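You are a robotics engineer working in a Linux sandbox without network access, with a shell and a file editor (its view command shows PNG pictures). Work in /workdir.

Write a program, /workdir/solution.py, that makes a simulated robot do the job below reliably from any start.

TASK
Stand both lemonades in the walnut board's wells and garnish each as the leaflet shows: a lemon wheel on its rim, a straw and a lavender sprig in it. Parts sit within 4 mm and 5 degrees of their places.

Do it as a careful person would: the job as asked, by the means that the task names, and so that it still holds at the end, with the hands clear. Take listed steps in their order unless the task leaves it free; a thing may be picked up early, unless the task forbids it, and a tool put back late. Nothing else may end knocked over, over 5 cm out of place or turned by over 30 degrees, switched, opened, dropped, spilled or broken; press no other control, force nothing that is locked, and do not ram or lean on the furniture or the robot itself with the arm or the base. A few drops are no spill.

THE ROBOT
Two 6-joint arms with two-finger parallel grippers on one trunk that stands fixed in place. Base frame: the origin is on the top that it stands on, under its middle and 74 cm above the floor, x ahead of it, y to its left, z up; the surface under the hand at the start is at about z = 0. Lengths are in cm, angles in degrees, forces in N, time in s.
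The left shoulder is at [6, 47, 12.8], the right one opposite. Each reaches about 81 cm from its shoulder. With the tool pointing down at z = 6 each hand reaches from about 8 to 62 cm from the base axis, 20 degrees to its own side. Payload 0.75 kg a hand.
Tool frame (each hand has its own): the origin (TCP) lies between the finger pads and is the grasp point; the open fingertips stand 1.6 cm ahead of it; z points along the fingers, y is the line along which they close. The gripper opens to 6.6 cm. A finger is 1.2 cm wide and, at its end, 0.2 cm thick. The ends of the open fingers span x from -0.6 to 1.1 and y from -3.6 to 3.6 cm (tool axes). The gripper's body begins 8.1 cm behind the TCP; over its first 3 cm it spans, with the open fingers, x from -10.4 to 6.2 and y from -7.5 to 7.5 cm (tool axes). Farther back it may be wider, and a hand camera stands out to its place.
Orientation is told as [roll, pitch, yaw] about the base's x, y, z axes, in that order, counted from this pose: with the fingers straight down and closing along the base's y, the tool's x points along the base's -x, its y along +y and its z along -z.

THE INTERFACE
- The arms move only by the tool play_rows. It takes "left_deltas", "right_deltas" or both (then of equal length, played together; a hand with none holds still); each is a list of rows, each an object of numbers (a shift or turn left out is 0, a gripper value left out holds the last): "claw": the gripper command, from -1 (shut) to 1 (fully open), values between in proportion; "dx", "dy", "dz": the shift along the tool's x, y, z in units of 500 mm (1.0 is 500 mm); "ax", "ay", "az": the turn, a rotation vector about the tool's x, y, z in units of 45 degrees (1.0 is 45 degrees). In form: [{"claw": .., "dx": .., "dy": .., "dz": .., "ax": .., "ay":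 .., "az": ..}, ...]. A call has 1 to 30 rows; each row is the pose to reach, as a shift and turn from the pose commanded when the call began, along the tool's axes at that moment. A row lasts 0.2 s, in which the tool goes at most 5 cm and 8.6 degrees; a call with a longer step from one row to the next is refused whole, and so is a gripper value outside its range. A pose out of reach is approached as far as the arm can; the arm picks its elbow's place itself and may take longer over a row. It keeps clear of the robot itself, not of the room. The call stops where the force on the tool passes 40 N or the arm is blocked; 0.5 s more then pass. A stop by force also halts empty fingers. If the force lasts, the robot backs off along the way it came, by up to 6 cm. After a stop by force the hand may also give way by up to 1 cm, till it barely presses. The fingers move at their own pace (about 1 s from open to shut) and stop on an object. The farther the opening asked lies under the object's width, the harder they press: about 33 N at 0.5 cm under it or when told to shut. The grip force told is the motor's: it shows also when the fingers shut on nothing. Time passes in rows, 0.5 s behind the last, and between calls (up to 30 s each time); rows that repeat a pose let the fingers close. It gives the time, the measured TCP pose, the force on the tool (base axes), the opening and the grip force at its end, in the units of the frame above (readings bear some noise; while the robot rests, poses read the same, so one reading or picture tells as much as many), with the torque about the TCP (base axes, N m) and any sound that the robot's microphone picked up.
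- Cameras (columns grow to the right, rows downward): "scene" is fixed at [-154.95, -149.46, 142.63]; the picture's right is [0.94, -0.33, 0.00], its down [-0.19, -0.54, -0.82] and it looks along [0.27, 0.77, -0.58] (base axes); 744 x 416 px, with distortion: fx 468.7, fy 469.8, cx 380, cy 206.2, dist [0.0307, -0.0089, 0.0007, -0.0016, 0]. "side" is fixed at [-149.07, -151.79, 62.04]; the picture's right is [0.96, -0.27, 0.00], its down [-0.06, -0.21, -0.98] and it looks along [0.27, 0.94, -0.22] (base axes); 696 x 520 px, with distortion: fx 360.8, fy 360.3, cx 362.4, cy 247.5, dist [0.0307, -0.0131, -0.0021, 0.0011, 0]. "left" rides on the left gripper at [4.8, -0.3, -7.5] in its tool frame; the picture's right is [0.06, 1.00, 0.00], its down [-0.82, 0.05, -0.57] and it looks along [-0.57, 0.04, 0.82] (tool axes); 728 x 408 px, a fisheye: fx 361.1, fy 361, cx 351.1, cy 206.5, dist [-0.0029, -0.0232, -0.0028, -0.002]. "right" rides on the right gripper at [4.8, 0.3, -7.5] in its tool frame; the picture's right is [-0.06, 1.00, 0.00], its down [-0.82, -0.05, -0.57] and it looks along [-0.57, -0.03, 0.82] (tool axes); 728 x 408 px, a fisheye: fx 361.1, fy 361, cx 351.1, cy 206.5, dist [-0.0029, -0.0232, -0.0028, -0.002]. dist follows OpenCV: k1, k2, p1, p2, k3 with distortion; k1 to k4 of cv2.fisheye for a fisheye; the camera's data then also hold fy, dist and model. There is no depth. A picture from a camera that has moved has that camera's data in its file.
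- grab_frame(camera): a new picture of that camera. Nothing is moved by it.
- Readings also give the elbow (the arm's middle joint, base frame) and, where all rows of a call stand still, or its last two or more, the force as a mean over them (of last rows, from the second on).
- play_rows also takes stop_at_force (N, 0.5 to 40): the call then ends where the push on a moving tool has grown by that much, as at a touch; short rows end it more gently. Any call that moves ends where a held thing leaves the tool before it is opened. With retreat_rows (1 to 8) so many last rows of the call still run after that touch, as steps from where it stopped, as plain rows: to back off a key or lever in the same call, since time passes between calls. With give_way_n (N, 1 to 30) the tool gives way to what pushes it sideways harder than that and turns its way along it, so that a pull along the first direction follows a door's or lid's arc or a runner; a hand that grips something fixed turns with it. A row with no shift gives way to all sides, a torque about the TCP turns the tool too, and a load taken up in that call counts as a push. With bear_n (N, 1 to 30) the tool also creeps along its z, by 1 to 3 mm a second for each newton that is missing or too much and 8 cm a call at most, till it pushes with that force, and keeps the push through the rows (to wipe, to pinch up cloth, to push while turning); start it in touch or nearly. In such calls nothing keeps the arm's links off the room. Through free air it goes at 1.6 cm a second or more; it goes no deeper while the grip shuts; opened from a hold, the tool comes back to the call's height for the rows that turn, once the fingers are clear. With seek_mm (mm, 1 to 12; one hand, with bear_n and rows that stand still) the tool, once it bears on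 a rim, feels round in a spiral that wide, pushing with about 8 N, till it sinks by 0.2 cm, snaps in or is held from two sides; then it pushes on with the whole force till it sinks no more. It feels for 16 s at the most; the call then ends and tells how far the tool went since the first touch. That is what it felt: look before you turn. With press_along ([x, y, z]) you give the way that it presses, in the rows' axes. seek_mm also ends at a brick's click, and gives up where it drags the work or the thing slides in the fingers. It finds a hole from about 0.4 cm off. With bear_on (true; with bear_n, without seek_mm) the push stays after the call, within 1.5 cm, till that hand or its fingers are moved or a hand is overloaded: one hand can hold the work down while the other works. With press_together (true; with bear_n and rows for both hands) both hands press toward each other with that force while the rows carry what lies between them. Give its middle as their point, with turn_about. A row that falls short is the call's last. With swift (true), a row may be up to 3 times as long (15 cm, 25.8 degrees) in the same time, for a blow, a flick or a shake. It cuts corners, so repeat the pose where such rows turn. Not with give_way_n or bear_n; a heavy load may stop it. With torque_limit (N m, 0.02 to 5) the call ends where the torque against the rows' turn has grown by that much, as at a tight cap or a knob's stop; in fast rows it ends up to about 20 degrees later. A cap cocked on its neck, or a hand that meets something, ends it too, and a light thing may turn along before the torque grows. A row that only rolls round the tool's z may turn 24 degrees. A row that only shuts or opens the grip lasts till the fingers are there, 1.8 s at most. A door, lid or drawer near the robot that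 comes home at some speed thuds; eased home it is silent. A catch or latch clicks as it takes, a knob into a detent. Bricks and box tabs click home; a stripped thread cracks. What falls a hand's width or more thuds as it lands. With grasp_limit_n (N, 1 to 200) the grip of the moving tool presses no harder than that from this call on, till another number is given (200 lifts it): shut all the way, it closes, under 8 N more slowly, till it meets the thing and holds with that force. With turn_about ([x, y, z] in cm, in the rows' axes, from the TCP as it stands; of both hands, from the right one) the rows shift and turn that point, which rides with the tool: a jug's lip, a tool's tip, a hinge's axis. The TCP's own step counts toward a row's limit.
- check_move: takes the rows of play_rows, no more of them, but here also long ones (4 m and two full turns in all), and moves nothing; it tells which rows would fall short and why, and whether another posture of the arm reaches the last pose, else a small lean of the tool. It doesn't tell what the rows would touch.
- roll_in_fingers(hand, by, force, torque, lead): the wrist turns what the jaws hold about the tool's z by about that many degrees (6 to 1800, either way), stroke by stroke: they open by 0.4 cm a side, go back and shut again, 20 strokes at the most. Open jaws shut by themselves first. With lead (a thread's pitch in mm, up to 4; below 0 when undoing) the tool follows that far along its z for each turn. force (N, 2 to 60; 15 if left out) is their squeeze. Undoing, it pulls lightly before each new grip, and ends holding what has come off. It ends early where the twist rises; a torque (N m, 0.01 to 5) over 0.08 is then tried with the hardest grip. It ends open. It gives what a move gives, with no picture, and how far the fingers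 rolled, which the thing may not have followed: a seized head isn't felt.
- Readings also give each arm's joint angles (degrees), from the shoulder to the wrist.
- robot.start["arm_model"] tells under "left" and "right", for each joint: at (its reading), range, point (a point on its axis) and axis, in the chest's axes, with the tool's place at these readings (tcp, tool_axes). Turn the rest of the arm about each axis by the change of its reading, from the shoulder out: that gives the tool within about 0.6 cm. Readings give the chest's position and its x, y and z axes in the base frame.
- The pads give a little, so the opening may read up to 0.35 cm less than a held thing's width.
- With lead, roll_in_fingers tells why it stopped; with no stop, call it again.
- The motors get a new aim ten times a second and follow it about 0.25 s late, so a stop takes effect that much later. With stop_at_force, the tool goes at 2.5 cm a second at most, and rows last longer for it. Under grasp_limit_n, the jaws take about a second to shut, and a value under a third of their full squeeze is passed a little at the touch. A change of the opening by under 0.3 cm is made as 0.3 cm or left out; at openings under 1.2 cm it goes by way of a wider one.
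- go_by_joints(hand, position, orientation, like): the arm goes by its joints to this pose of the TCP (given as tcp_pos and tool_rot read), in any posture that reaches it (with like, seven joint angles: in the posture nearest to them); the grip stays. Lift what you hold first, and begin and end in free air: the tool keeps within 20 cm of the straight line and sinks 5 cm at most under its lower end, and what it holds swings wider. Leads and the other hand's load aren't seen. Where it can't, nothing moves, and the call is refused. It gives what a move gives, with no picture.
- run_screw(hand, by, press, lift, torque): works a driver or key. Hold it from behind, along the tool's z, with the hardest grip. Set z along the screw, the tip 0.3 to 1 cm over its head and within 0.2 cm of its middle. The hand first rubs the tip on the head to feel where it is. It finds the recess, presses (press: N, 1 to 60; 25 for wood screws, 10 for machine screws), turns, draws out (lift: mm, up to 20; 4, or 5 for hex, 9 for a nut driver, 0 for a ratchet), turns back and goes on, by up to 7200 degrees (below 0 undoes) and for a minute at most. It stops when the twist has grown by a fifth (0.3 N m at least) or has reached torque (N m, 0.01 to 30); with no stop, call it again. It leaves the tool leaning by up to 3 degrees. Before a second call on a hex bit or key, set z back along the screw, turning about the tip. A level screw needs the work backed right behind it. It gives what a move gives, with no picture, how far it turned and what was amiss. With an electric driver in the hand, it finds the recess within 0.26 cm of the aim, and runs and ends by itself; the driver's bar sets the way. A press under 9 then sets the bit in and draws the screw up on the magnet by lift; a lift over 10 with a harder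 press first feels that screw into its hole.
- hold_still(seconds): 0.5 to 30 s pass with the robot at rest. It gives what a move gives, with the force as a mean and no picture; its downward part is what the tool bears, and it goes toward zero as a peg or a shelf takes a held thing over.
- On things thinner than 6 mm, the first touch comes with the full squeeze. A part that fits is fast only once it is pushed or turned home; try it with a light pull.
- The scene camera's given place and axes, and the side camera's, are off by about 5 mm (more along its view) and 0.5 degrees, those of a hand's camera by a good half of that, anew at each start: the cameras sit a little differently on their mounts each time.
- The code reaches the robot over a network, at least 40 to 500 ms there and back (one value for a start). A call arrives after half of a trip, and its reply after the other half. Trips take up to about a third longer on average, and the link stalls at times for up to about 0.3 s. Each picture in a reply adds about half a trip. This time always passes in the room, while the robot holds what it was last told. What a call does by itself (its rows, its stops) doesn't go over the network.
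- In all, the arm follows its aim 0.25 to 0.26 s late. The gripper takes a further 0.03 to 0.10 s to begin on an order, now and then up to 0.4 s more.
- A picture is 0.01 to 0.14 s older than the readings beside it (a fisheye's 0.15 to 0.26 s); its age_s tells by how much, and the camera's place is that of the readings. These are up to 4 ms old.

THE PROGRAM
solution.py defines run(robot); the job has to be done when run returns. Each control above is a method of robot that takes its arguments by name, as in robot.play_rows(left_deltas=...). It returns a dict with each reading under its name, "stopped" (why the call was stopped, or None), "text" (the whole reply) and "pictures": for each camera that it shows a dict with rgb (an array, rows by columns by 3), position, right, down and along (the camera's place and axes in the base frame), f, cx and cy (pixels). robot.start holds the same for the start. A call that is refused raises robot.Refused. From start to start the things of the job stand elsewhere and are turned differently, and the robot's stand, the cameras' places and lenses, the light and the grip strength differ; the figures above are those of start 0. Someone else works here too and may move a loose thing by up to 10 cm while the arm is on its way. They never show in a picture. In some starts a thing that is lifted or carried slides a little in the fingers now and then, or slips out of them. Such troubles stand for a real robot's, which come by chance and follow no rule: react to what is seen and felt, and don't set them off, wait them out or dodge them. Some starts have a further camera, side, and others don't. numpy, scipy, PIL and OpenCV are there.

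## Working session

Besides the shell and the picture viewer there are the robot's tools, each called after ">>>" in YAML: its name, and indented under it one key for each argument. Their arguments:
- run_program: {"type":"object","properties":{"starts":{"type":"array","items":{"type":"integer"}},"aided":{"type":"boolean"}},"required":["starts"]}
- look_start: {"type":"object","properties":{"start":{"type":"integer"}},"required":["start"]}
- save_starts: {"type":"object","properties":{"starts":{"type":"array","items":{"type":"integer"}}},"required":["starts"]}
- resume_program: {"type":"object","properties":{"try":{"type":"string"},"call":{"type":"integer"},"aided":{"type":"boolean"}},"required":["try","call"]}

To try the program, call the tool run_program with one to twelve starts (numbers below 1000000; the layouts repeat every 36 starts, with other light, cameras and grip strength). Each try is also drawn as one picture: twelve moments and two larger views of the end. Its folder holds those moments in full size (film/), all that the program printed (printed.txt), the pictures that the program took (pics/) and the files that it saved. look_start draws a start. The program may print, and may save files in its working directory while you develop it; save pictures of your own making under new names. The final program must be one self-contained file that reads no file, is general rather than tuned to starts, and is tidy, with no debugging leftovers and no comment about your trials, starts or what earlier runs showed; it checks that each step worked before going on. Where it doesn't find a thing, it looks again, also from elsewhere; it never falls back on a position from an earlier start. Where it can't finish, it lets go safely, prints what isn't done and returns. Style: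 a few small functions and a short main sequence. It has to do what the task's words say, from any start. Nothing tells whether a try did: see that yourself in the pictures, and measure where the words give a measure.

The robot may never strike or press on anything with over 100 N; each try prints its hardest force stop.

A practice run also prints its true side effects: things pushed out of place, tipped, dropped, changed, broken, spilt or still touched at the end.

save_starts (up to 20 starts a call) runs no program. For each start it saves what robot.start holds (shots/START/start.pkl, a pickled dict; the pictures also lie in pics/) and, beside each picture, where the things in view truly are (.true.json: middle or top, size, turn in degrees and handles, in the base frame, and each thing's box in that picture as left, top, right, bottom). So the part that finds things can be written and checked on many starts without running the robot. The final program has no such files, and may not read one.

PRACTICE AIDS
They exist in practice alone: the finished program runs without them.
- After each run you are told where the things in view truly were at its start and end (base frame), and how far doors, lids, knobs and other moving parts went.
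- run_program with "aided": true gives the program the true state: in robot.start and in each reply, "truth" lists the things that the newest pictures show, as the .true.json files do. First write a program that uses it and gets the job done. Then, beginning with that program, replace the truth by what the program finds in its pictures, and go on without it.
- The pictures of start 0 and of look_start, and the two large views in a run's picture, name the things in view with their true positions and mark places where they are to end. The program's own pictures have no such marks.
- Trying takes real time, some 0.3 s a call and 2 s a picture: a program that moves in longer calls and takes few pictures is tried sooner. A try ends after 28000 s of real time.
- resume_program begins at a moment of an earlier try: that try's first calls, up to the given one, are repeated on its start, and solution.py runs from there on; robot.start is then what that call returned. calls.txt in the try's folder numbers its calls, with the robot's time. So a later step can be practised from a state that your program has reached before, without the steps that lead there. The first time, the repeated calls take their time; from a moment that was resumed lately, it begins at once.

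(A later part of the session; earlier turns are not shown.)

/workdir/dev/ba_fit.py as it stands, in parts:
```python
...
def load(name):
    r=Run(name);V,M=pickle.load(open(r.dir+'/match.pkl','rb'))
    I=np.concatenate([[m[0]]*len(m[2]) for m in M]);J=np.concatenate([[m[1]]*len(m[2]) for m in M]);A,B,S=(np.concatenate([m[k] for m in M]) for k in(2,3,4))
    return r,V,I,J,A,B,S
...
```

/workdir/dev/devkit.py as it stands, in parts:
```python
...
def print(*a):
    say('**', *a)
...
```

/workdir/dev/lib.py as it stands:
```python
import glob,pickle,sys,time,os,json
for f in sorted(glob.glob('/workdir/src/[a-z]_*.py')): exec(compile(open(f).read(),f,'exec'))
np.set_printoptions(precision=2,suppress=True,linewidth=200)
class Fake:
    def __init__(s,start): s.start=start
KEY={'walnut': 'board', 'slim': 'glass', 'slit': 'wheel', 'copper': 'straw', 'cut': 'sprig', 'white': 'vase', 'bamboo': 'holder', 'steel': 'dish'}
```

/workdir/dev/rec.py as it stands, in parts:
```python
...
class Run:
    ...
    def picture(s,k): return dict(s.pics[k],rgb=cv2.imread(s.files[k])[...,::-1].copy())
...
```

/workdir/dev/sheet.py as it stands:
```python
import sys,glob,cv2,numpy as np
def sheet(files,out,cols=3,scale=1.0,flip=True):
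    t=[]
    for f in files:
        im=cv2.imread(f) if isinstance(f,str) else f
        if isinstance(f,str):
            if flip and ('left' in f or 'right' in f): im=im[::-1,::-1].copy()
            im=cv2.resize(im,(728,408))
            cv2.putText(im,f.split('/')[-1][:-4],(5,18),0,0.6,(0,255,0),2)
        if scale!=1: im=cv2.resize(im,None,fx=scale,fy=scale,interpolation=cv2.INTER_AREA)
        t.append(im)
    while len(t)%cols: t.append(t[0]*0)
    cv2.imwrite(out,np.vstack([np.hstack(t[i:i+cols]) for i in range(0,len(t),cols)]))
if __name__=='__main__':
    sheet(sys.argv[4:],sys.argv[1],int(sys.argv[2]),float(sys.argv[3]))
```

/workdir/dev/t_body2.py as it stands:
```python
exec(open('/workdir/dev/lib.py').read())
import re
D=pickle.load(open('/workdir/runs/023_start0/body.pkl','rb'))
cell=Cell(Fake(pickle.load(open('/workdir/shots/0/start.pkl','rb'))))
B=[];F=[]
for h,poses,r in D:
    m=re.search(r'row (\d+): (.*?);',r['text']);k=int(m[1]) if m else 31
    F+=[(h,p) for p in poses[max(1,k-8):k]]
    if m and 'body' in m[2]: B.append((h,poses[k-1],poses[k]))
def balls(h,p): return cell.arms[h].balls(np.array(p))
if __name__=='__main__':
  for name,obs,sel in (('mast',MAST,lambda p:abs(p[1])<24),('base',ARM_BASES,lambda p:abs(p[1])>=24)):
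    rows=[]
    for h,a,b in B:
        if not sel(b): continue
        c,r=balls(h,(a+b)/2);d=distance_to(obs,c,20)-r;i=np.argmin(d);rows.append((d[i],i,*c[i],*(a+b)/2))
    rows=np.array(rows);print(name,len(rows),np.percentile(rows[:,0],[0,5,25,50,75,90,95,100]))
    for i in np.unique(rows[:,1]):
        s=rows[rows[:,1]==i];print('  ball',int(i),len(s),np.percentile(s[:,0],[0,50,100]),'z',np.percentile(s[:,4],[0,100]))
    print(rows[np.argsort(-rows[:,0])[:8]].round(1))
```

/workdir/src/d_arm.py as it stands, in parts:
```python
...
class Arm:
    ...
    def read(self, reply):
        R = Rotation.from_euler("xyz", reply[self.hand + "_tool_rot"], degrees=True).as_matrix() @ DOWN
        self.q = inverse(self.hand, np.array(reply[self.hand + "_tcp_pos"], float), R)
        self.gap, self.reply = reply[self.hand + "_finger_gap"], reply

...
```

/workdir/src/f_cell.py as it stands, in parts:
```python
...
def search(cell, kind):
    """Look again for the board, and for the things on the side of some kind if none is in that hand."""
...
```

```bash
cd /workdir; cp -r src old/src_2300; for n in 1 15 31; do echo == $n; grep -n -B12 -A3 -m1 "meet the robot's body" runs/030_start$n/out.txt | cut -c1-250; done; cat dev/sub.py
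```

```text
== 1
88- 393   659 p85    in_place Wheel 0 YES [-0.04  0.06 -0.03]
89- 393   659 p85    RELEASE Wheel right lean [-0.4  -0.25] believed-true [ 0.05 -0.13 -0.03] true z 15.4 tilt 0
90- 394   662 p85    grip 6.6 right [15.14  1.43 18.17 91.18 35.76 -0.57] F [0.6, -0.3, 1.0] gap 6.56
91- 395   665 p85  ADVANCE Wheel 0 {}
92- 395   665 p85   INSPECT
93- 409   685 p89    compare #26 Wheel at [15.07  1.86 15.45] tilt 0.37 yaw 91.5 | err [0.02 0.08 0.05] true tilt 2 yawerr 0.0 | q 31:65/57:79/37:65/21:65 27:104/82:134/28:69/90:166 82:113/59:124/56:124/36:124 sd 0.04 0.76
94- 409   685 p89    in_place Wheel 0 YES [-0.03 -0.02  0.02]
95- 409   685 p89  ADVANCE Wheel 1 {}
96- 409   685 p89   PICK
97- 412   692 p89    grip 6.6 right [ 18.39  -4.24  19.9  146.62   3.27 -29.53] F [0.8, 1.2, 0.6] gap 6.56
98- 422   717 p91    sight #27 Wheel at [  6.57 -32.14   3.14] tilt 0.22 yaw 173.9 | err [-0.15 -0.15 -0.06] true tilt 0 yawerr -2.5 | q 45:79/33:59 sd 0.08 0.48
99- 427   731 p92    sight #28 Wheel at [  6.79 -32.11   3.26] tilt 0.19 yaw 173.7 | err [ 0.08 -0.13  0.06] true tilt 0 yawerr -2.7 | q 42:65/44:79/35:59 sd 0.09 0.48
100: 428   733 p92  !! play_rows ["row 5 (row 5: the arm would meet the robot's body; short by 0.5 cm and 0.0 degrees)"]
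101- 429   734 p92    grip 6.6 right [  3.   -31.74   9.68  -6.1   41.95  -0.13] F [-0.8, 1.1, 0.2] gap 6.56
102- 430   736 p92  ** the right arm falls short of its aim
103- 430   736 p92   RECOVER
== 15
137- 472   743 p91  !! check_move
138- 472   743 p91  ** the right arm has no clear way to where it is needed
139- 472   743 p91   RECOVER
140- 472   743 p91  ADVANCE Wheel 1 {}
141- 472   743 p91   PICK
142- 473   763 p91    grip 6.6 right [ -3.23 -31.7    9.83  47.97  35.18 -25.23] F [-0.4, 0.5, 0.4] gap 6.58
143- 481   774 p93    sight #28 Wheel at [  1.77 -32.98   3.3 ] tilt 0.49 yaw 28.0 | err [-0.37 -0.04  0.1 ] true tilt 0 yawerr -1.9 | q 42:79/34:65 sd 0.09 0.48
144- 486   788 p94    sight #29 Wheel at [  1.85 -32.73   3.23] tilt 0.17 yaw 28.2 | err [-0.28  0.21  0.03] true tilt 0 yawerr -1.7 | q 31:65/39:79/35:65 sd 0.08 0.47
145- 487   790 p94     settle 1 ok [ 0.03 -0.05 -0.05] [-0.18 -0.29  0.17] F [0.0, -1.5, -0.1]
146- 489   792 p95    sight #30 Wheel at [  1.84 -32.74   3.2 ] tilt 0.14 yaw 28.6 | err [-0.3  0.2  0. ] true tilt 0 yawerr -1.3 | q 37:64/29:65/38:79/34:65 sd 0.08 0.46
147- 490   794 p95     settle 1 ok [-0.09  0.    0.09] [-0.04 -0.03 -0.19] F [0.7, 1.6, 0.5]
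148- 492   795 p96    sight #31 Wheel at [  1.8  -32.79   3.2 ] tilt 0.37 yaw 29.3 | err [-0.33  0.15 -0.  ] true tilt 0 yawerr -0.6 | q 41:62/36:64/30:65/40:79/34:65 sd 0.08 0.46
149: 493   796 p96  !! play_rows ["row 2 (row 2: the arm would meet the robot's body; short by 0.8 cm and 0.0 degrees)"]
150- 494   798 p96    grip 6.6 right [  2.4  -32.2    7.27 208.74  27.85  -0.56] F [0.7, 3.4, 4.1] gap 6.53
151- 495   801 p96  ** the right arm falls short of its aim
152- 495   801 p96   RECOVER
== 31
98- 427   687 p91    sight #27 Wheel at [  3.4  -31.39   3.34] tilt 0.23 yaw 6.4 | err [ 0.14 -0.16  0.14] true tilt 0 yawerr -6.4 | q 27:65/48:79 sd 0.13 0.50
99- 428   687 p91  !! check_move
100- 429   687 p91  !! check_move
101- 430   687 p91  !! check_move
102- 431   687 p91  !! check_move
103- 432   687 p91  !! check_move
104- 433   687 p91  !! check_move
105- 434   687 p91  !! check_move
106- 435   687 p91  !! check_move
107- 440   700 p92    sight #28 Wheel at [  3.3  -31.14   3.36] tilt 0.25 yaw 10.6 | err [0.04 0.1  0.16] true tilt 0 yawerr -2.2 | q 27:65/19:65/58:79 sd 0.11 0.50
108- 441   703 p92     settle 1 ok [-0.01 -0.11 -0.  ] [-0.1  -0.1   0.24] F [0.9, 0.2, -1.5]
109- 443   704 p93    sight #29 Wheel at [  3.28 -31.12   3.34] tilt 0.36 yaw 10.7 | err [0.01 0.11 0.14] true tilt 0 yawerr -2.1 | q 29:62/25:65/18:65/59:79 sd 0.11 0.50
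110: 444   705 p93  !! play_rows ["row 3 (row 3: the arm would meet the robot's body; short by 1.1 cm and 0.0 degrees)"]
111- 445   707 p93    grip 6.6 right [  6.04 -30.8    7.88 190.77  50.1   -0.1 ] F [-0.2, -0.5, 0.7] gap 6.55
112- 446   709 p93  ** the right arm falls short of its aim
113- 446   709 p93   RECOVER
def sub(path, old, new, count=1):
    path='/workdir/'+path;s=open(path).read(); assert s.count(old)>=1, (path, old); open(path,'w').write(s.replace(old,new,count))
```

```bash
cd /workdir; ls -t dev | head -20; cat dev/lab4.py; tail -n 30 dev/t_body5.py; ls -d runs/03[1-9]* runs/029*; for d in runs/029*; do tail -n 30 $d/printed.txt | cut -c1-200; done
```

```text
t_alpha2.py
t_play.py
lab7.py
t_alpha3.py
t_alpha.py
t_head.py
lab5.py
lab6.py
strip.py
devkit.py
mkrel.py
t_rel2.py
t_cmp.py
t_insp.py
lab4.py
t_lean.py
t_rel.py
story.py
t_station.py
smoke.py


def lab(cell):
    arm = cell.arms['right']; arm.look(); cell.park(arm)
    for at, yaw in (((6.9, -31.8), -4), ((2.1, -32.8), 30), ((2.5, -31.1), 12)):
        for spin, start in ((0, [8, -22, 24, 0, 20, 0]), (180, [14, -24, 24, 170, 20, 0])):
            travel(arm, [np.array(start, float)], cell.obstacles(arm))
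            for tilt in (0, 7, 14, 21):
                s = ''
                for pitch in (-30, -15, 0, 10, 20, 28, 35, 42, 50, 58, 66):
                    held = Wheel(PINCH, axes_of(np.array([0, 0, 0, 0, pitch, 0.0])).T)
                    R = about(Z, yaw) @ about(X, -tilt) @ about(Z, spin)
                    pose = hand_pose(arm, held, np.r_[at, 4.9], R)
                    room = joint_room(arm, pose); c = clearance(arm, pose, [ARM_BASES, TABLE], True)
                    ok = room > 0 and arm.can_follow([shifted(pose, 14 * Z + 8 * Y), shifted(pose, 2 * Y), pose])
                    ok2 = ok and arm.can_follow([shifted(pose, 14 * Z + 8 * Y), shifted(pose, 2 * Y), pose, shifted(pose, 4.5 * Z)])
                    s += ' %3d:%s%4.1f' % (pitch, 'J' if room <= 0 else '#' if ok2 else '+' if ok else '.', c[0])
                say('MAP', at, spin, tilt, s)
exec(open('/workdir/dev/t_body2.py').read().split("if __name__")[0])
M=[(h,(a+b)/2) for h,a,b in B if abs(b[1])>=24];C=np.array([balls(h,p)[0]*[1,SIDE[h],1] for h,p in M])[:,:27];r=balls(*M[0])[1][:27]
q1=np.array([cell.arms[h].joints(p)[0] for h,p in M]);q2=np.array([cell.arms[h].joints(p)[1] for h,p in M])
def cyl(P,x):
    s=np.hypot(P[...,0]-x[0],P[...,1]-x[1])-x[2];o=P[...,2]-x[3];return np.hypot(np.maximum(s,0),np.maximum(o,0))+np.minimum(np.maximum(s,o),0)
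def f(x): return (cyl(C,x)-r).min(1)
x=least_squares(f,[6,47,6,16],loss='soft_l1').x;print(x,np.percentile(f(x),[0,5,25,50,75,95,100]))
# capsule along the upper arm + cylinder
el=np.array([forward('left',cell.arms[h].joints(p))[2] for h,p in M]);sh=shoulder('left')
def g(x):
    u=unit(el-sh)[:,None];t=np.clip(dot(C-sh,u),0,30);return np.minimum((np.linalg.norm(C-sh-t[...,None]*u,axis=-1)-x[4]-r).min(1),(cyl(C,x)-r).min(1))
x=least_squares(g,[6,47,6,14,4],loss='soft_l1').x;print(x,np.percentile(g(x),[0,5,25,50,75,95,100]))
# sphere-swept segment across the shoulder
def k(x):
    L=np.einsum('nij,nbi->nbj',about(Z,-q1),C-sh);d=np.abs(L-[x[0],0,x[1]])-x[2:5];return np.minimum(((np.linalg.norm(np.maximum(d,0),axis=-1)+np.minimum(d.max(-1),0))-r).min(1),(cyl(C,[6,47,x[5],x[6]])-r).min(1))
x=least_squares(k,[0,0,4,5,4,6,8],loss='soft_l1').x;print(x,np.percentile(k(x),[0,5,25,50,75,95,100]))
a=cell.arms['right'];p=np.array([3,-33,10.5,-10,34,2.]);c,rr=a.balls(p);d=distance_to(ARM_BASES,c)-rr;print(d.argmin(),d.min(),c[d.argmin()])
for R_,top in ((8,18),(9,18),(10,18),(11,18),(9,19),(10,19)): print(R_,top,np.percentile(f([6,47,R_,top]),[50,90,95,99,100]))
L=np.einsum('nij,nbi->nbj',about(Z,-q1),C-sh);i=(cyl(C,[6,47,9,18])-r).argmin(1);P=L[np.arange(len(L)),i]+[0,0,12.8];s=r[i]<.8
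print(np.c_[P[s],q2[s]][np.argsort(P[s][:,2])].round(0)[::3].tolist())
runs/029_start1
runs/031_start29
runs/032_start29
runs/033_start29
runs/034_start29
runs/035_start29
runs/036_start29
runs/037_start29
runs/038_start29
runs/039_start29
```

```bash
cd /workdir; grep MAP runs/029_start1/out.txt | cut -c17-200; grep -E "ADVANCE Wheel 1|\*\*|grip 6.6|!! play" runs/030_start{1,15,31}/out.txt | grep -A1 "!! play" | cut -c12-170 | grep grip; python3 - <<'E'
import glob,json,pickle,numpy as np
W=[]
for d in sorted(glob.glob('/workdir/shots/*')):
    f=glob.glob(d+'/pics/*scene*.true.json')
    if not f: continue
    T=json.load(open(f[0]));T=T if isinstance(T,list) else T.get('things',T)
    w=[(t['centre'][0],t['centre'][1],t['yaw']) for t in T if 'wheel' in t['name']]
    if w and int(d.split('/')[-1])<36: W.append((min(x[1] for x in w),d.split('/')[-1],w))
for w in sorted(W)[:14]: print(w[1:])
E
```

```text
MAP (6.9, -31.8) 0 0  -30:# 0.7 -15:#-0.4   0:.-1.0  10:.-0.9  20:.-0.4  28:. 0.2  35:. 0.6  42:. 0.9  50:. 1.3  58:. 1.4  66:J 0.5
MAP (6.9, -31.8) 0 7  -30:# 1.6 -15:# 1.0   0:# 0.5  10:# 0.6  20:. 0.9  28:. 1.3  35:. 1.5  42:. 1.8  50:. 2.0  58:. 2.1  66:. 1.3
MAP (6.9, -31.8) 0 14  -30:# 2.4 -15:# 2.2   0:# 2.0  10:# 2.1  20:# 2.3  28:# 2.4  35:# 2.5  42:+ 2.5  50:. 2.4  58:. 2.4  66:. 2.2
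MAP (6.9, -31.8) 0 21  -30:# 2.9 -15:# 3.0   0:# 3.0  10:# 3.0  20:# 3.0  28:# 3.0  35:# 2.9  42:# 2.9  50:+ 2.8  58:+ 2.8  66:. 2.7
MAP (6.9, -31.8) 180 0  -30:. 0.9 -15:.-0.2   0:.-0.9  10:#-0.9  20:#-0.5  28:# 0.0  35:# 0.5  42:# 0.8  50:# 1.2  58:# 1.6  66:# 1.7
MAP (6.9, -31.8) 180 7  -30:. 1.7 -15:. 1.1   0:# 0.5  10:# 0.5  20:# 0.8  28:# 1.3  35:# 1.4  42:# 1.6  50:# 1.9  58:# 2.0  66:# 2.0
MAP (6.9, -31.8) 180 14  -30:# 2.4 -15:# 2.3   0:# 2.1  10:# 2.1  20:# 2.2  28:# 2.3  35:# 2.4  42:# 2.4  50:# 2.4  58:# 2.3  66:# 2.3
MAP (6.9, -31.8) 180 21  -30:# 3.0 -15:# 3.0   0:# 3.0  10:# 3.0  20:# 2.9  28:# 2.9  35:# 2.9  42:# 2.8  50:# 2.8  58:# 2.7  66:# 2.6
MAP (2.1, -32.8) 0 0  -30:# 1.7 -15:. 0.7   0:.-0.9  10:.-1.6  20:.-1.9  28:.-1.9  35:.-1.7  42:.-1.3  50:.-0.8  58:.-1.3  66:J-1.7
MAP (2.1, -32.8) 0 7  -30:# 2.1 -15:. 1.5   0:. 0.4  10:.-0.2  20:.-0.5  28:.-0.6  35:.-0.4  42:.-0.2  50:.-0.2  58:.-0.9  66:.-1.6
MAP (2.1, -32.8) 0 14  -30:# 2.5 -15:# 2.2   0:. 1.7  10:. 1.3  20:. 0.9  28:. 0.8  35:. 0.8  42:. 0.6  50:. 0.0  58:.-0.4  66:.-1.4
MAP (2.1, -32.8) 0 21  -30:# 3.1 -15:# 2.8   0:+ 2.5  10:. 2.3  20:. 2.0  28:. 1.9  35:. 1.6  42:. 0.9  50:. 0.3  58:.-0.3  66:.-1.0
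MAP (2.1, -32.8) 180 0  -30:.-1.5 -15:.-2.0   0:.-1.5  10:.-0.7  20:. 0.3  28:. 0.8  35:. 1.4  42:# 1.7  50:# 2.0  58:# 2.2  66:# 2.4
MAP (2.1, -32.8) 180 7  -30:.-1.1 -15:.-0.6   0:.-0.1  10:. 0.6  20:. 1.2  28:# 1.7  35:# 2.0  42:# 2.1  50:# 2.4  58:# 2.5  66:# 2.7
MAP (2.1, -32.8) 180 14  -30:.-0.9 -15:. 0.9   0:. 1.4  10:. 1.7  20:# 2.1  28:# 2.3  35:# 2.5  42:# 2.6  50:# 2.8  58:# 2.9  66:# 2.9
MAP (2.1, -32.8) 180 21  -30:.-0.5 -15:. 1.9   0:. 2.3  10:+ 2.5  20:# 2.7  28:# 2.9  35:# 3.0  42:# 3.1  50:# 3.1  58:# 3.1  66:# 3.1
MAP (2.5, -31.1) 0 0  -30:# 1.8 -15:# 0.7   0:# 0.1  10:. 0.2  20:. 0.6  28:. 1.1  35:. 1.6  42:. 1.5  50:. 0.8  58:.-0.1  66:J-1.5
MAP (2.5, -31.1) 0 7  -30:# 2.6 -15:# 2.0   0:# 1.6  10:# 1.6  20:# 1.9  28:# 2.4  35:# 2.5  42:# 2.3  50:. 1.5  58:. 0.7  66:.-0.7
MAP (2.5, -31.1) 0 14  -30:# 3.4 -15:# 3.3   0:# 3.1  10:# 3.1  20:# 3.3  28:# 3.4  35:# 3.5  42:# 3.1  50:# 2.2  58:# 1.4  66:# 0.2
MAP (2.5, -31.1) 0 21  -30:# 3.9 -15:# 4.0   0:# 4.0  10:# 4.0  20:# 4.0  28:# 4.0  35:# 4.0  42:# 3.9  50:# 3.0  58:# 2.1  66:# 1.1
MAP (2.5, -31.1) 180 0  -30:. 1.6 -15:. 0.7   0:# 0.1  10:# 0.1  20:# 0.5  28:# 1.0  35:# 1.5  42:# 1.8  50:# 2.1  58:# 2.5  66:# 2.7
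MAP (2.5, -31.1) 180 7  -30:# 2.4 -15:# 2.0   0:# 1.6  10:# 1.6  20:# 1.9  28:# 2.3  35:# 2.5  42:# 2.7  50:# 2.9  58:# 3.0  66:# 3.1
MAP (2.5, -31.1) 180 14  -30:# 3.2 -15:# 3.3   0:# 3.1  10:# 3.1  20:# 3.3  28:# 3.4  35:# 3.4  42:# 3.4  50:# 3.4  58:# 3.4  66:# 3.3
MAP (2.5, -31.1) 180 21  -30:# 4.0 -15:# 4.0   0:# 4.0  10:# 4.0  20:# 4.0  28:# 4.0  35:# 3.9  42:# 3.9  50:# 3.8  58:# 3.7  66:# 3.6
art1/out.txt: 429   734 p92    grip 6.6 right [  3.   -31.74   9.68  -6.1   41.95  -0.13] F [-0.8, 1.1, 0.2] gap 6.56
art1/out.txt: 447   774 p95    grip 6.6 right [  2.45 -31.96  10.22  -0.24  42.     0.57] F [-0.2, -0.1, 0.6] gap 6.56
art1/out.txt: 471   818 p99    grip 6.6 right [  3.01 -31.81   9.61  -6.64  42.52   0.68] F [0.4, -0.8, 1.6] gap 6.56
art1/out.txt: 489   857 p102   grip 6.6 right [  2.98 -31.76   9.66  -3.13  42.18  -0.32] F [-0.4, 0.4, 1.8] gap 6.56
art1/out.txt: 507   893 p105   grip 6.6 right [  2.69 -31.86  10.03  -6.38  41.86   0.04] F [-0.9, 0.6, 1.7] gap 6.56
art1/out.txt: 572   965 p110   grip 6.6 right [  2.49 -31.88  10.03  -0.92  41.77  -0.63] F [-1.6, 1.8, -0.5] gap 6.56
art1/out.txt: 612  1012 p115   grip 6.6 right [  7.07 -32.19   7.19 175.71  19.64  -0.42] F [-0.8, 0.6, 2.2] gap 6.56
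art15/out.txt: 494   798 p96    grip 6.6 right [  2.4  -32.2    7.27 208.74  27.85  -0.56] F [0.7, 3.4, 4.1] gap 6.53
art15/out.txt: 519   846 p101   grip 6.6 right [  2.67 -32.25   7.52 209.66  27.7   -0.6 ] F [1.4, 2.9, 4.3] gap 6.54
art15/out.txt: 543   890 p106   grip 6.6 right [  2.47 -32.27   7.28 210.22  27.76   0.36] F [0.8, 2.8, 4.0] gap 6.54
art15/out.txt: 567   934 p111   grip 6.6 right [  2.48 -32.23   7.15 210.56  27.58   0.24] F [1.9, 2.9, 2.4] gap 6.54
art15/out.txt: 591   979 p116   grip 6.6 right [  2.5  -32.22   7.14 210.55  27.82  -0.04] F [1.3, 2.8, 4.4] gap 6.54
art15/out.txt: 616  1028 p121   grip 6.6 right [  2.53 -32.21   7.24 210.83  27.67  -0.82] F [2.0, 2.1, 4.4] gap 6.54
art15/out.txt: 702  1108 p127   grip 6.6 right [  2.08 -32.76  10.16  29.66  -0.07  -0.63] F [-0.7, -0.3, -0.2] gap 6.58
art31/out.txt: 445   707 p93    grip 6.6 right [  6.04 -30.8    7.88 190.77  50.1   -0.1 ] F [-0.2, -0.5, 0.7] gap 6.55
art31/out.txt: 482   745 p98    grip 6.6 right [  1.41 -31.42   7.57  14.12  41.53  -0.41] F [-0.9, -0.4, 1.0] gap 6.55
art31/out.txt: 526   792 p102   grip 6.6 right [  3.69 -31.03   9.16  12.85  -0.1   -0.39] F [-0.5, -0.5, 1.8] gap 6.55
art31/out.txt: 562   834 p106   grip 6.6 right [  5.66 -30.68   8.18 191.67  41.96   0.11] F [0.7, -0.3, 0.8] gap 6.55
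art31/out.txt: 583   872 p110   grip 6.6 right [  5.75 -30.66   8.23 192.09  42.48  -0.9 ] F [1.3, 0.4, 2.2] gap 6.55
art31/out.txt: 604   910 p114   grip 6.6 right [  5.52 -30.83   8.82 192.13  35.5    0.1 ] F [0.0, 0.9, 2.1] gap 6.55
art31/out.txt: 625   949 p118   grip 6.6 right [  5.6  -30.72   8.35 192.54  42.27   0.65] F [-0.3, -0.8, 0.8] gap 6.55
art31/out.txt: 646   988 p122   grip 6.6 right [  5.43 -30.73   8.14 193.72  41.88   1.27] F [0.5, 1.5, -0.8] gap 6.55
art31/out.txt: 687  1039 p126   grip 6.6 right [  1.1  -31.94   8.12  13.93  41.73   0.27] F [-0.3, 0.3, 2.6] gap 6.55
('15', [(-0.7, -28.0, 30.0), (2.1, -32.8, 30.0)])
('1', [(7.3, -26.2, -4.0), (6.9, -31.8, -4.0)])
('7', [(14.5, -26.0, 17.0), (16.2, -31.3, 17.0)])
('31', [(1.4, -25.6, 12.0), (2.5, -31.1, 12.0)])
('6', [(12.5, -24.4, -8.0), (11.7, -30.0, -8.0)])
('14', [(9.5, -24.5, -14.0), (8.1, -29.9, -14.0)])
('24', [(13.9, -24.9, -31.0), (11.0, -29.7, -31.0)])
('35', [(16.1, -24.6, -27.0), (13.6, -29.6, -27.0)])
('8', [(9.9, -24.8, -30.0), (7.1, -29.6, -30.0)])
('34', [(3.9, -24.2, 23.0), (6.1, -29.3, 23.0)])
('20', [(-0.1, -23.3, -5.0), (-0.6, -28.9, -5.0)])
('32', [(4.1, -23.8, 27.0), (6.7, -28.8, 27.0)])
('26', [(6.8, -23.1, 12.0), (8.0, -28.6, 12.0)])
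('9', [(5.9, -23.3, -22.0), (3.8, -28.5, -22.0)])
```

```bash
cd /workdir; grep -n -m1 -B30 -A14 "not clearly" runs/030_start32/out.txt | cut -c1-215; cat dev/smoke.py | head -70
```

```text
1-  88   174 p18   SURVEY
2- 102   196 p21   SURVEY
3- 116   216 p24    stock Glass at [ 9.26 24.56  7.43] tilt 0.05 | err [-0.13 -0.01 -0.07] true tilt 0
4- 116   216 p24    stock Glass at [15.73 34.71  7.49] tilt 0.10 | err [-0.1   0.07 -0.01] true tilt 0
5- 116   216 p24    stock Sprig at [31.3  19.28 11.36] tilt 23.11 | err [-0.07  0.2   0.16] true tilt 23
6- 116   216 p24    stock Sprig at [24.5  24.95 11.01] tilt 23.42 | err [-0.09  0.14 -0.19] true tilt 23
7- 116   216 p24    stock Wheel at [  7.09 -29.04   3.05] tilt 0.35 yaw 26.4 | err [-0.17 -0.11 -0.15] true tilt 0 yawerr -0.4
8- 116   216 p24    stock Wheel at [  4.7  -23.93   3.01] tilt 0.29 yaw 25.5 | err [ 0.01 -0.02 -0.19] true tilt 0 yawerr -1.3
9- 116   216 p24    stock Straw at [ 23.81 -19.38  10.42] tilt 0.23 | err [ 0.   -0.09 -0.18] true tilt 0
10- 116   216 p24    stock Straw at [ 26.8  -24.21  10.55] tilt 0.24 | err [-0.19 -0.31 -0.05] true tilt 0
11- 116   216 p24  ADVANCE Glass 1 {}
12- 116   216 p24   PICK
13- 117   218 p24    grip 6.6 left [ 18.83  37.99  33.08 -50.02  10.17   0.18] F [0.4, -0.5, -0.3] gap 6.61
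14- 125   228 p26    sight #0 Glass at [ 8.98 24.55  7.55] tilt 0.12 | err [-0.41 -0.02  0.05] true tilt 0 | q 64:122/55:115 sd 0.05 0.13
15- 129   235 p27    sight #1 Glass at [ 9.36 24.56  7.54] tilt 0.16 | err [-0.03 -0.01  0.04] true tilt 0 | q 69:95/65:122/56:116 sd 0.06 0.13
16- 130   237 p27     settle 1 ok [-0.    0.09 -0.04] [ 0.08  0.12 -0.16] F [-0.2, 0.5, 0.1]
17- 132   238 p28    sight #2 Glass at [ 9.38 24.58  7.59] tilt 0.06 | err [-0.01  0.01  0.09] true tilt 0 | q 57:96/69:95/65:122/56:116 sd 0.05 0.12
18- 133   240 p28     settle 1 ok [ 0.02  0.05 -0.15] [0.38 0.2  0.27] F [-0.5, -0.7, -1.1]
19- 135   241 p29    sight #3 Glass at [ 9.38 24.58  7.58] tilt 0.03 | err [-0.01  0.01  0.08] true tilt 0 | q 56:97/61:96/69:95/64:122/56:116 sd 0.04 0.11
20- 137   244 p29     settle 2 ok [-0.08 -0.01  0.01] [-0.1  -0.09 -0.06] F [0.3, 0.0, -0.4]
21- 138   246 p29    grip 0 left [  9.44  24.82  12.7  -89.76  30.13   0.03] F [0.8, -0.5, -0.1] gap 5.53
22- 139   248 p29  ADVANCE Glass 1 {}
23- 139   248 p29   PLACE
24- 142   254 p29     settle 1 ok [0.08 0.01 0.02] [-0.08 -0.14  0.06] F [0.0, 2.1, 0.2]
25- 154   268 p33    compare #4 Glass at [15.74 -5.39 11.64] tilt 4.63 | err [ 0.87 -2.94  2.24] true tilt 28 | q 7:124/8:124/10:80 157:167/120:173/0:29 sd 0.08 0.63
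26: 155   270 p33  ** the glass is not clearly seen at its place
27- 155   270 p33   RECOVER
28- 155   270 p33  ADVANCE Glass 1 {}
29- 155   270 p33   PLACE
30- 165   284 p33     settle 6 NO [ 0.15  0.02 -0.01] [ 0.01 -0.16 -0.45] F [-1.7, 1.1, -0.2]
31- 177   301 p37    compare #5 Glass at [15.36 -5.65 11.58] tilt 1.72 | err [-0.02 -3.4   2.18] true tilt 28 | q 19:114/9:119/10:78 102:114/106:161/2:36 sd 0.08 0.42
32- 178   302 p37  ** the glass is not clearly seen at its place
33- 178   302 p37   RECOVER
34- 178   302 p37  ADVANCE Glass 1 {}
35- 178   302 p37   PLACE
36- 183   313 p37     settle 1 ok [ 0.05 -0.03  0.04] [-0.17 -0.33 -0.24] F [-0.1, -1.0, 1.0]
37- 195   326 p41    compare #6 Glass at [15.51 -5.62 11.83] tilt 2.72 | err [-0.37 -3.17  2.43] true tilt 27 | q 16:124/13:124/12:78 164:176/133:176/3:39 sd 0.10 0.51
38- 196   328 p41  ** the glass is not clearly seen at its place
39- 196   328 p41   RECOVER
40- 196   328 p41  ADVANCE Glass 1 {}
"""Kinematic dry run with perfect sight: tests the planning on the saved layouts."""
exec(open('/workdir/dev/lib.py').read())
import traceback
class Kin:
    class Refused(Exception): pass
    def __init__(s,start):
        s.start=start;s.r={k:v for k,v in start.items()};s.r['text']='';s.r['stopped']=None;s.t=0;s.calls=0;s.pics=0
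    def tool(s,h): return np.array(s.r[h+'_tcp_pos'],float),Rotation.from_euler('xyz',s.r[h+'_tool_rot'],degrees=True).as_matrix()@DOWN
    def check_move(s,**k): return {'text':''}
    def hold_still(s,seconds): s.t+=seconds;s.calls+=1;return dict(s.r)
    def grab_frame(s,camera):
        s.pics+=1;s.calls+=1;a=s.cell.arms[camera];p,R=s.tool(camera);A=R@a.given_mount[1]
        return dict(s.r,pictures={camera:dict(s.start['pictures'][camera],position=p+R@a.given_mount[0],right=A[:,0],down=A[:,1],along=A[:,2])})
    def play_rows(s,left_deltas=None,right_deltas=None,grasp_limit_n=None,**kw):
        h='left' if left_deltas else 'right';rows=left_deltas or right_deltas;p,R=s.tool(h);s.calls+=1;s.t+=.2*len(rows)+.5
        assert 1<=len(rows)<=30,len(rows)
        D=np.array([[r.get(k,0) for k in('dx','dy','dz','ax','ay','az')] for r in [{}]+rows]);Rs=turn(45*D[:,3:])
        st=np.linalg.norm(np.diff(50*D[:,:3],axis=0),axis=1).max();tu=np.linalg.norm(turned_by(np.swapaxes(Rs[:-1],1,2)@Rs[1:]),axis=1).max()
        assert st<=5 and tu<=8.6,(st,tu)
        if 'claw' in rows[-1]:
            g=(rows[-1]['claw']+1)*3.3;s.r[h+'_finger_gap']=g if g>.1 else {30:5.5,5:.6,12:.68,3:1.}.get(grasp_limit_n,.6)
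            return dict(s.r)
        p,R=p+R@D[-1,:3]*50,R@Rs[-1]
        q=inverse(h,p,R);e,w=forward(h,q)[2:]
        q[1]+=.02*np.linalg.norm((w-shoulder(h))[:2])*0;q0=s.cell.arms[h].q
        def droop(q):
            e,w=forward(h,q)[2:];return np.array([0,.02*np.linalg.norm((w-shoulder(h))[:2]),.017*np.linalg.norm((w-e)[:2]),0,0,0])
        # rows count from the last command
        a=s.cell.arms[h];c=a.q+FRICTION*a.slack-droop(a.q);p,R=forward(h,c)[:2]
        q=inverse(h,p+R@D[-1,:3]*50,R@Rs[-1]);q=q+droop(q+droop(q));p,R=forward(h,q)[:2]
        s.r[h+'_tcp_pos']=p;s.r[h+'_tool_rot']=Rotation.from_matrix(R@DOWN).as_euler('xyz',degrees=True)
        return dict(s.r)
Cell0=Cell
def true_things(n):
    T={}
    for c in('scene','side','left','right'):
        f=f'/workdir/shots/{n}/pics/000_{c}.true.json'
        if os.path.exists(f):
            for t in json.load(open(f))['things']: T[t['name'],tuple(t['centre'])]=t
    out=[];board=None
    for t in T.values():
        k=KEY.get(t['name'].split()[0]);c=np.array(t['centre']);R=about(Z,t['yaw'])@about(Y,t['tilt'])
        if k=='board': board=Board(c*[1,1,0],about(Z,wrap(t['yaw'],90,180)))
        for kind,name,m in((Glass,'glass',7.5),(Wheel,'wheel',0),(Straw,'straw',10),(Sprig,'sprig',11.5)):
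            if k==name: out.append(kind(c+(kind.GRIP-m)*R[:,2],R))
    return board,out
def smoke(n,verbose=False):
    G=globals();G['Cell']=Cell0;rob=Kin(pickle.load(open(f'/workdir/shots/{n}/start.pkl','rb')));cell=rob.cell=Cell(rob);board,things=true_things(n);notes=[]
    def ready(cell):
        cell.board=board;cell.stock=list(things);cell.stands=[t.stand()[None] for t in things]
        for arm in cell.arms.values(): cell.park(arm)
    def share(views,t): return [round(float(v.shows(v.pixels(t.place(t.MARKS))).mean()),1) for v in views]
    def sight(views,thing,prior): return thing
    def compare(cell,well,views,guesses):
        t=guesses[0];d=[unit((v.p-t.p)*[1,1,0]) for v in views[:2]];a=angle_between(*d)
        s=f'{t.NAME[:6]} w{well} z{t.p[2]:.1f} apart {a:.0f} dist {[int(np.linalg.norm(v.p-t.p)) for v in views[:2]]} elev {[int(90-angle_between(v.p-t.p,Z)) for v in views[:2]]} {share(views[:2],t)}'
        if verbose: print('   ',s)
        elif a<35 or a>150: notes.append(s)
        return t
    G.update(get_ready=ready,sight=sight,compare=compare,survey=lambda *a:None,plumb=lambda views,stick,board:stick,slide=lambda *a:0,search=lambda *a:notes.append('SEARCH'),print=lambda *a,**k:__builtins__.print(*a,**k))
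    t0=time.process_time()
    G['Cell']=lambda robot:cell
    try: run(rob)
    except Exception: notes.append(traceback.format_exc()[-500:])
    print(n,f'placed {len(cell.placed)} ok {sum(cell.verdicts.values())} setbacks {sum(cell.setbacks.values())} t {rob.t:.0f} calls {rob.calls} pics {rob.pics} cpu {time.process_time()-t0:.0f}',*notes,sep=' | ',flush=True)
if __name__=='__main__':
    for n in sys.argv[1:]: smoke(int(n),len(sys.argv)==2)
```

```bash
cd /workdir; cat > /tmp/a.py <<'E'
exec(open('/workdir/dev/rec.py').read())
R=Run('030_start32')
ims=[R.picture(k)['rgb'][::-1,::-1,::-1] for k in (28,29,30,32)]
cv2.imwrite('/tmp/v.png',np.vstack([np.hstack(ims[:2]),np.hstack(ims[2:])]))
for k in range(28,46): print(k,R.pics[k]['hand'],[(t['centre'],t['tilt']) for t in R.pics[k]['truth'] if 'glass' in t['name'] and t['centre'][1]<30])
print([(i,[round(v['gap'],2) for v in r['views']]) for i,r in enumerate(R.rec[:9])])
E
python3 /tmp/a.py; sed -n '41,400p' runs/030_start32/out.txt | grep -E "Glass|PUT|grip" | cut -c1-170 | sed -n '14,40p'; tail -3 runs/030_start32/printed.txt | cut -c1-300
```

```text
28 left [([8.6, 24.7, 7.5], 0)]
29 right [([14.4, -2.5, 9.4], 28)]
30 left [([14.4, -2.5, 9.4], 28)]
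31 right [([14.4, -2.5, 9.4], 28)]
32 left [([14.4, -2.5, 9.4], 28)]
33 right [([14.8, -2.3, 9.4], 28)]
34 left [([14.8, -2.3, 9.4], 28)]
35 right [([14.9, -2.3, 9.4], 28)]
36 left [([14.9, -2.3, 9.4], 28)]
37 right [([15.4, -2.5, 9.4], 27)]
38 left [([15.4, -2.5, 9.4], 27)]
39 right [([15.4, -2.5, 9.4], 27)]
40 left [([15.4, -2.5, 9.4], 27)]
41 right [([14.2, -2.6, 9.4], 27)]
42 left [([14.2, -2.6, 9.4], 27)]
43 right [([14.2, -2.6, 9.4], 27)]
44 left [([14.2, -2.6, 9.4], 27)]
45 right [([15.9, -2.4, 9.4], 28)]
[(0, [6.61, 6.61]), (1, [6.61, 6.61, 6.61]), (2, [6.61, 6.61, 6.61, 6.61]), (3, [6.61, 6.61, 6.61, 6.61, 6.61]), (4, [6.61, 6.61, 5.67]), (5, [6.61, 6.61, 5.67]), (6, [6.61, 6.61, 5.67]), (7, [6.61, 6.61, 5.67]), (8, [6.61, 6.61, 5.67])]
 358   550 p69  ADVANCE Glass 0 {}
 380   579 p73    compare #14 Glass at [19.35  5.73 11.49] tilt 3.57 | err [-0.16  0.5   2.39] true tilt 5 | q 17:124/17:124/12:79 123:151/68:108/60:90 sd 0.09 0.40
 381   580 p73  ADVANCE Glass 0 {}
 403   608 p77    compare #15 Glass at [19.23  5.78 11.59] tilt 0.54 | err [-0.08  0.55  2.29] true tilt 4 | q 10:124/18:110/12:82 136:159/66:126/55:88 sd 0.08 0.46
 423   630 p81    compare #16 Glass at [19.39  5.49  9.49] tilt 1.87 | err [-0.32  0.16  0.39] true tilt 9 | q 15:124/30:124/21:80 80:133/132:159/54:82 sd 0.07 0.38
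 445   657 p85    compare #17 Glass at [19.9   5.4   9.23] tilt 4.77 | err [-0.1   0.28  0.03] true tilt 6 | q 64:124/32:124/43:78 129:159/84:133/57:83 sd 0.06 0.27
 445   657 p85    in_place Glass 0 NO [-0.02 -0.36  0.88]
 446   659 p85  ADVANCE Glass 0 {}
 463   681 p89    compare #18 Glass at [19.41  5.41 11.31] tilt 1.78 | err [-0.1  -0.02  0.01] true tilt 2 | q 76:124/42:114/40:78 74:101/108:145/58:90 sd 0.07 0.29
 477   701 p93    compare #19 Glass at [19.48  5.53  9.65] tilt 0.57 | err [0.07 0.   0.05] true tilt 1 | q 47:113/81:124/33:80 94:125/111:137/60:98 sd 0.06 0.24
 493   720 p97    compare #20 Glass at [19.44  5.48  8.39] tilt 0.39 | err [ 0.13 -0.05  0.09] true tilt 1 | q 77:120/38:112/38:79 84:112/68:121/60:99 sd 0.06 0.24
 493   720 p97    in_place Glass 0 YES [-0.15 -0.11  0.09]
 493   720 p97    RELEASE Glass left lean [-0.22 -0.33] believed-true [ 0.13 -0.05  0.09] true z 8.3 tilt 1
 494   722 p97    grip 6.6 left [ 19.37   5.41  14.38 -53.35  20.9   -1.4 ] F [0.0, -0.4, -1.3] gap 6.54
 495   726 p97  ADVANCE Glass 0 {}
 509   742 p101   compare #22 Glass at [19.36  5.52  8.41] tilt 0.78 | err [ 0.05 -0.11  0.11] true tilt 0 | q 32:124/50:120/39:124/76:96 84:132/84:140/81:108/73:109 sd 0
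 509   742 p101   in_place Glass 0 YES [-0.07 -0.    0.11]
 512   747 p101   grip 6.6 right [ 23.12  -2.75  11.65 131.28  36.63 -19.46] F [0.1, -0.4, -0.6] gap 6.61
 532   778 p106   grip 0 right [  4.56 -23.92   5.8   23.88  35.17  -3.04] F [-0.4, 0.2, -0.4] gap 0.63
 595   861 p118   grip 6.6 right [20.38  8.1  17.85 72.26 35.79  0.06] F [1.0, 1.5, 0.1] gap 6.58
 614   894 p122   grip 6.6 right [18.99  3.69 24.07 72.27 35.09 -0.04] F [-0.6, -0.3, -0.1] gap 6.58
 634   923 p127   grip 0 right [ 27.13 -24.41  19.9   78.63  40.15  -0.09] F [0.3, 1.0, 0.3] gap 0.7
 636   927 p127   grip 6.6 right [ 27.11 -24.33  25.94  78.92  40.75  -0.35] F [0.7, 1.2, 0.4] gap 6.61
 657   955 p131   grip 6.6 right [ -1.46 -15.89  29.2  -26.82  23.72  11.75] F [-1.7, 2.5, 0.5] gap 6.61
 677   987 p136   grip 0 right [ 27.05 -24.32  19.76  78.33  40.25   0.51] F [0.0, 0.4, -0.6] gap 0.66
 740  1090 p151   grip 6.6 right [19.87  4.4  21.49 73.93 39.87  0.13] F [0.8, -0.5, -0.2] gap 6.61
 758  1119 p155   grip 6.6 left [  33.51   25.15   23.56 -128.     17.82  -15.56] F [0.5, -0.5, 0.7] gap 6.54
    if CTX['t'] > LIMIT: raise RuntimeError('time cap')
                         ^^^^^^^^^^^^^^^^^^^^^^^^^^^^^^
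RuntimeError: time cap
```

View /tmp/v.png

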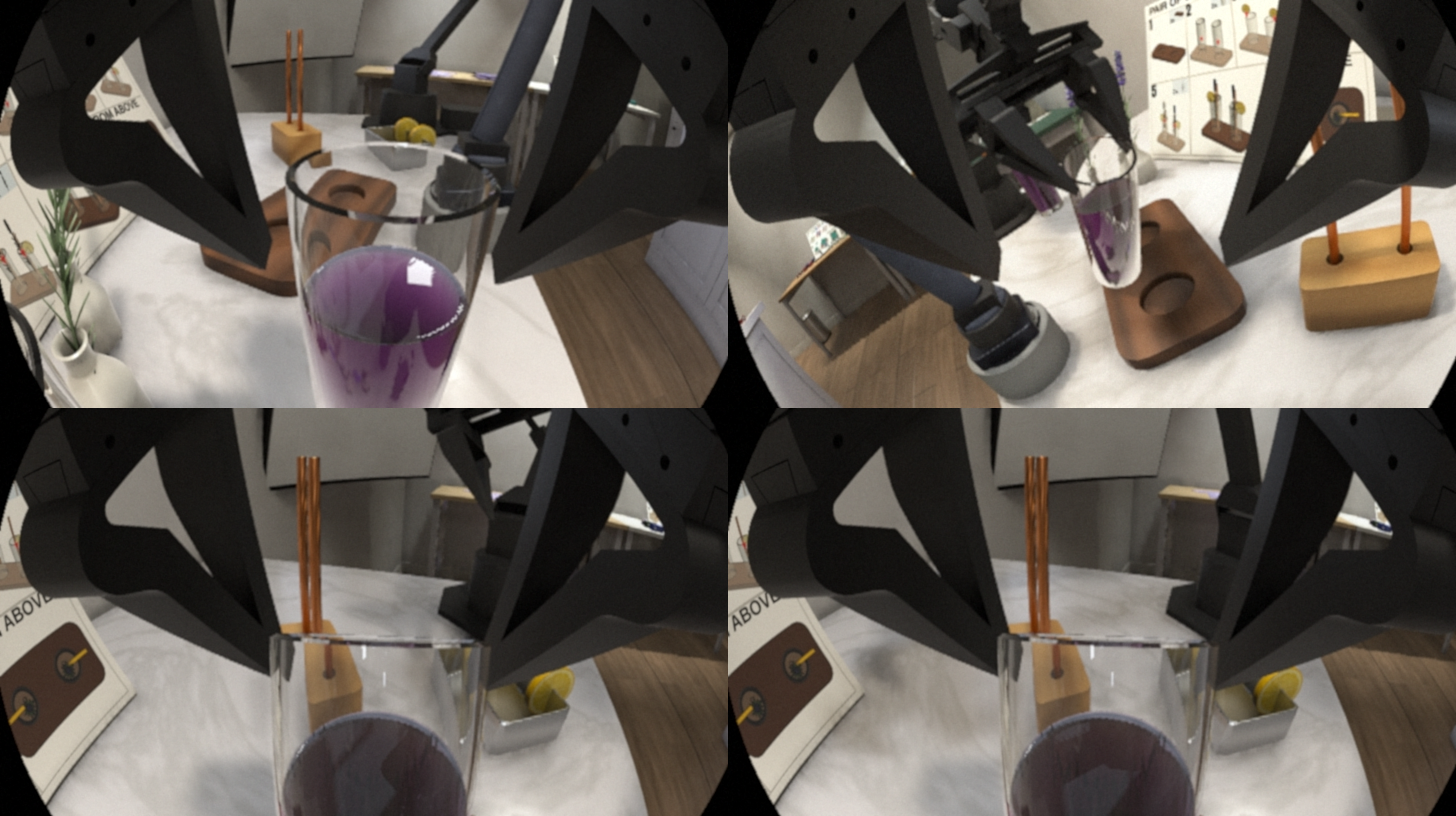

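```bash
cd /workdir; python3 - <<'E'
import glob,re
for d in sorted(glob.glob('runs/02[4-8]_*')+glob.glob('runs/030_*')):
    try: L=open(d+'/out.txt').read().split('\n')
    except: continue
    s=''
    for i,l in enumerate(L):
        m=re.search(r'grip 0 left .* gap (5\.\d+)',l)
        if m:
            c=[re.search(r'compare #\d+ Glass at \[(.*?)\].*err \[(.*?)\] true tilt (\d+)',x) for x in L[i:i+8]];c=[x for x in c if x]
            if c: s+=' | gap %s z %.2f t%s'%(m[1],float(c[0][1].split()[2])-float(c[0][2].split()[2])-11.5,c[0][3])
    print(d[5:],s)
E
```

```text
024_start0 
024_start3  | gap 5.52 z 0.10 t1
024_start4 
024_start8 
025_start0  | gap 5.57 z 0.10 t0
025_start2  | gap 5.62 z 0.00 t1
025_start4 
025_start8  | gap 5.55 z 0.00 t1
026_start0 
026_start10 
026_start11 
026_start2 
026_start3 
026_start4 
026_start8 
026_start9 
028_start1  | gap 5.61 z 0.10 t1 | gap 5.51 z -0.20 t1
028_start13  | gap 5.5 z -0.50 t0 | gap 5.59 z -0.10 t1
028_start14  | gap 5.57 z 0.00 t1 | gap 5.57 z -0.20 t2
028_start16  | gap 5.58 z 0.10 t0 | gap 5.6 z 0.00 t0
028_start17  | gap 5.59 z -0.20 t1 | gap 5.56 z -0.20 t1
028_start18  | gap 5.53 z -0.30 t0 | gap 5.54 z -0.20 t1
028_start20  | gap 5.58 z -0.30 t1 | gap 5.5 z 0.10 t1
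028_start21  | gap 5.59 z 0.00 t1 | gap 5.57 z 0.00 t1
028_start4  | gap 5.51 z 0.10 t1 | gap 5.51 z 0.20 t1
028_start5  | gap 5.58 z -0.10 t2 | gap 5.5 z 0.10 t0
030_start1  | gap 5.54 z -0.20 t0 | gap 5.51 z -0.20 t0
030_start15  | gap 5.54 z -0.20 t0 | gap 5.5 z -0.40 t1
030_start22  | gap 5.58 z 0.00 t0 | gap 5.54 z 0.10 t1
030_start23  | gap 5.57 z -0.10 t1 | gap 5.57 z -0.20 t0
030_start25  | gap 5.55 z -0.10 t1 | gap 5.59 z 0.00 t1
030_start26  | gap 5.6 z 0.20 t1 | gap 5.58 z -0.10 t1
030_start27  | gap 5.54 z -0.20 t0 | gap 5.57 z -0.10 t0
030_start29  | gap 5.6 z 0.10 t0 | gap 5.6 z 0.10 t1
030_start30  | gap 5.58 z -0.30 t1 | gap 5.58 z -0.10 t1
030_start31  | gap 5.6 z 0.20 t1 | gap 5.57 z 0.00 t1
030_start32  | gap 5.53 z -2.10 t28
030_start33  | gap 5.59 z 0.20 t1 | gap 5.49 z 0.20 t1
```

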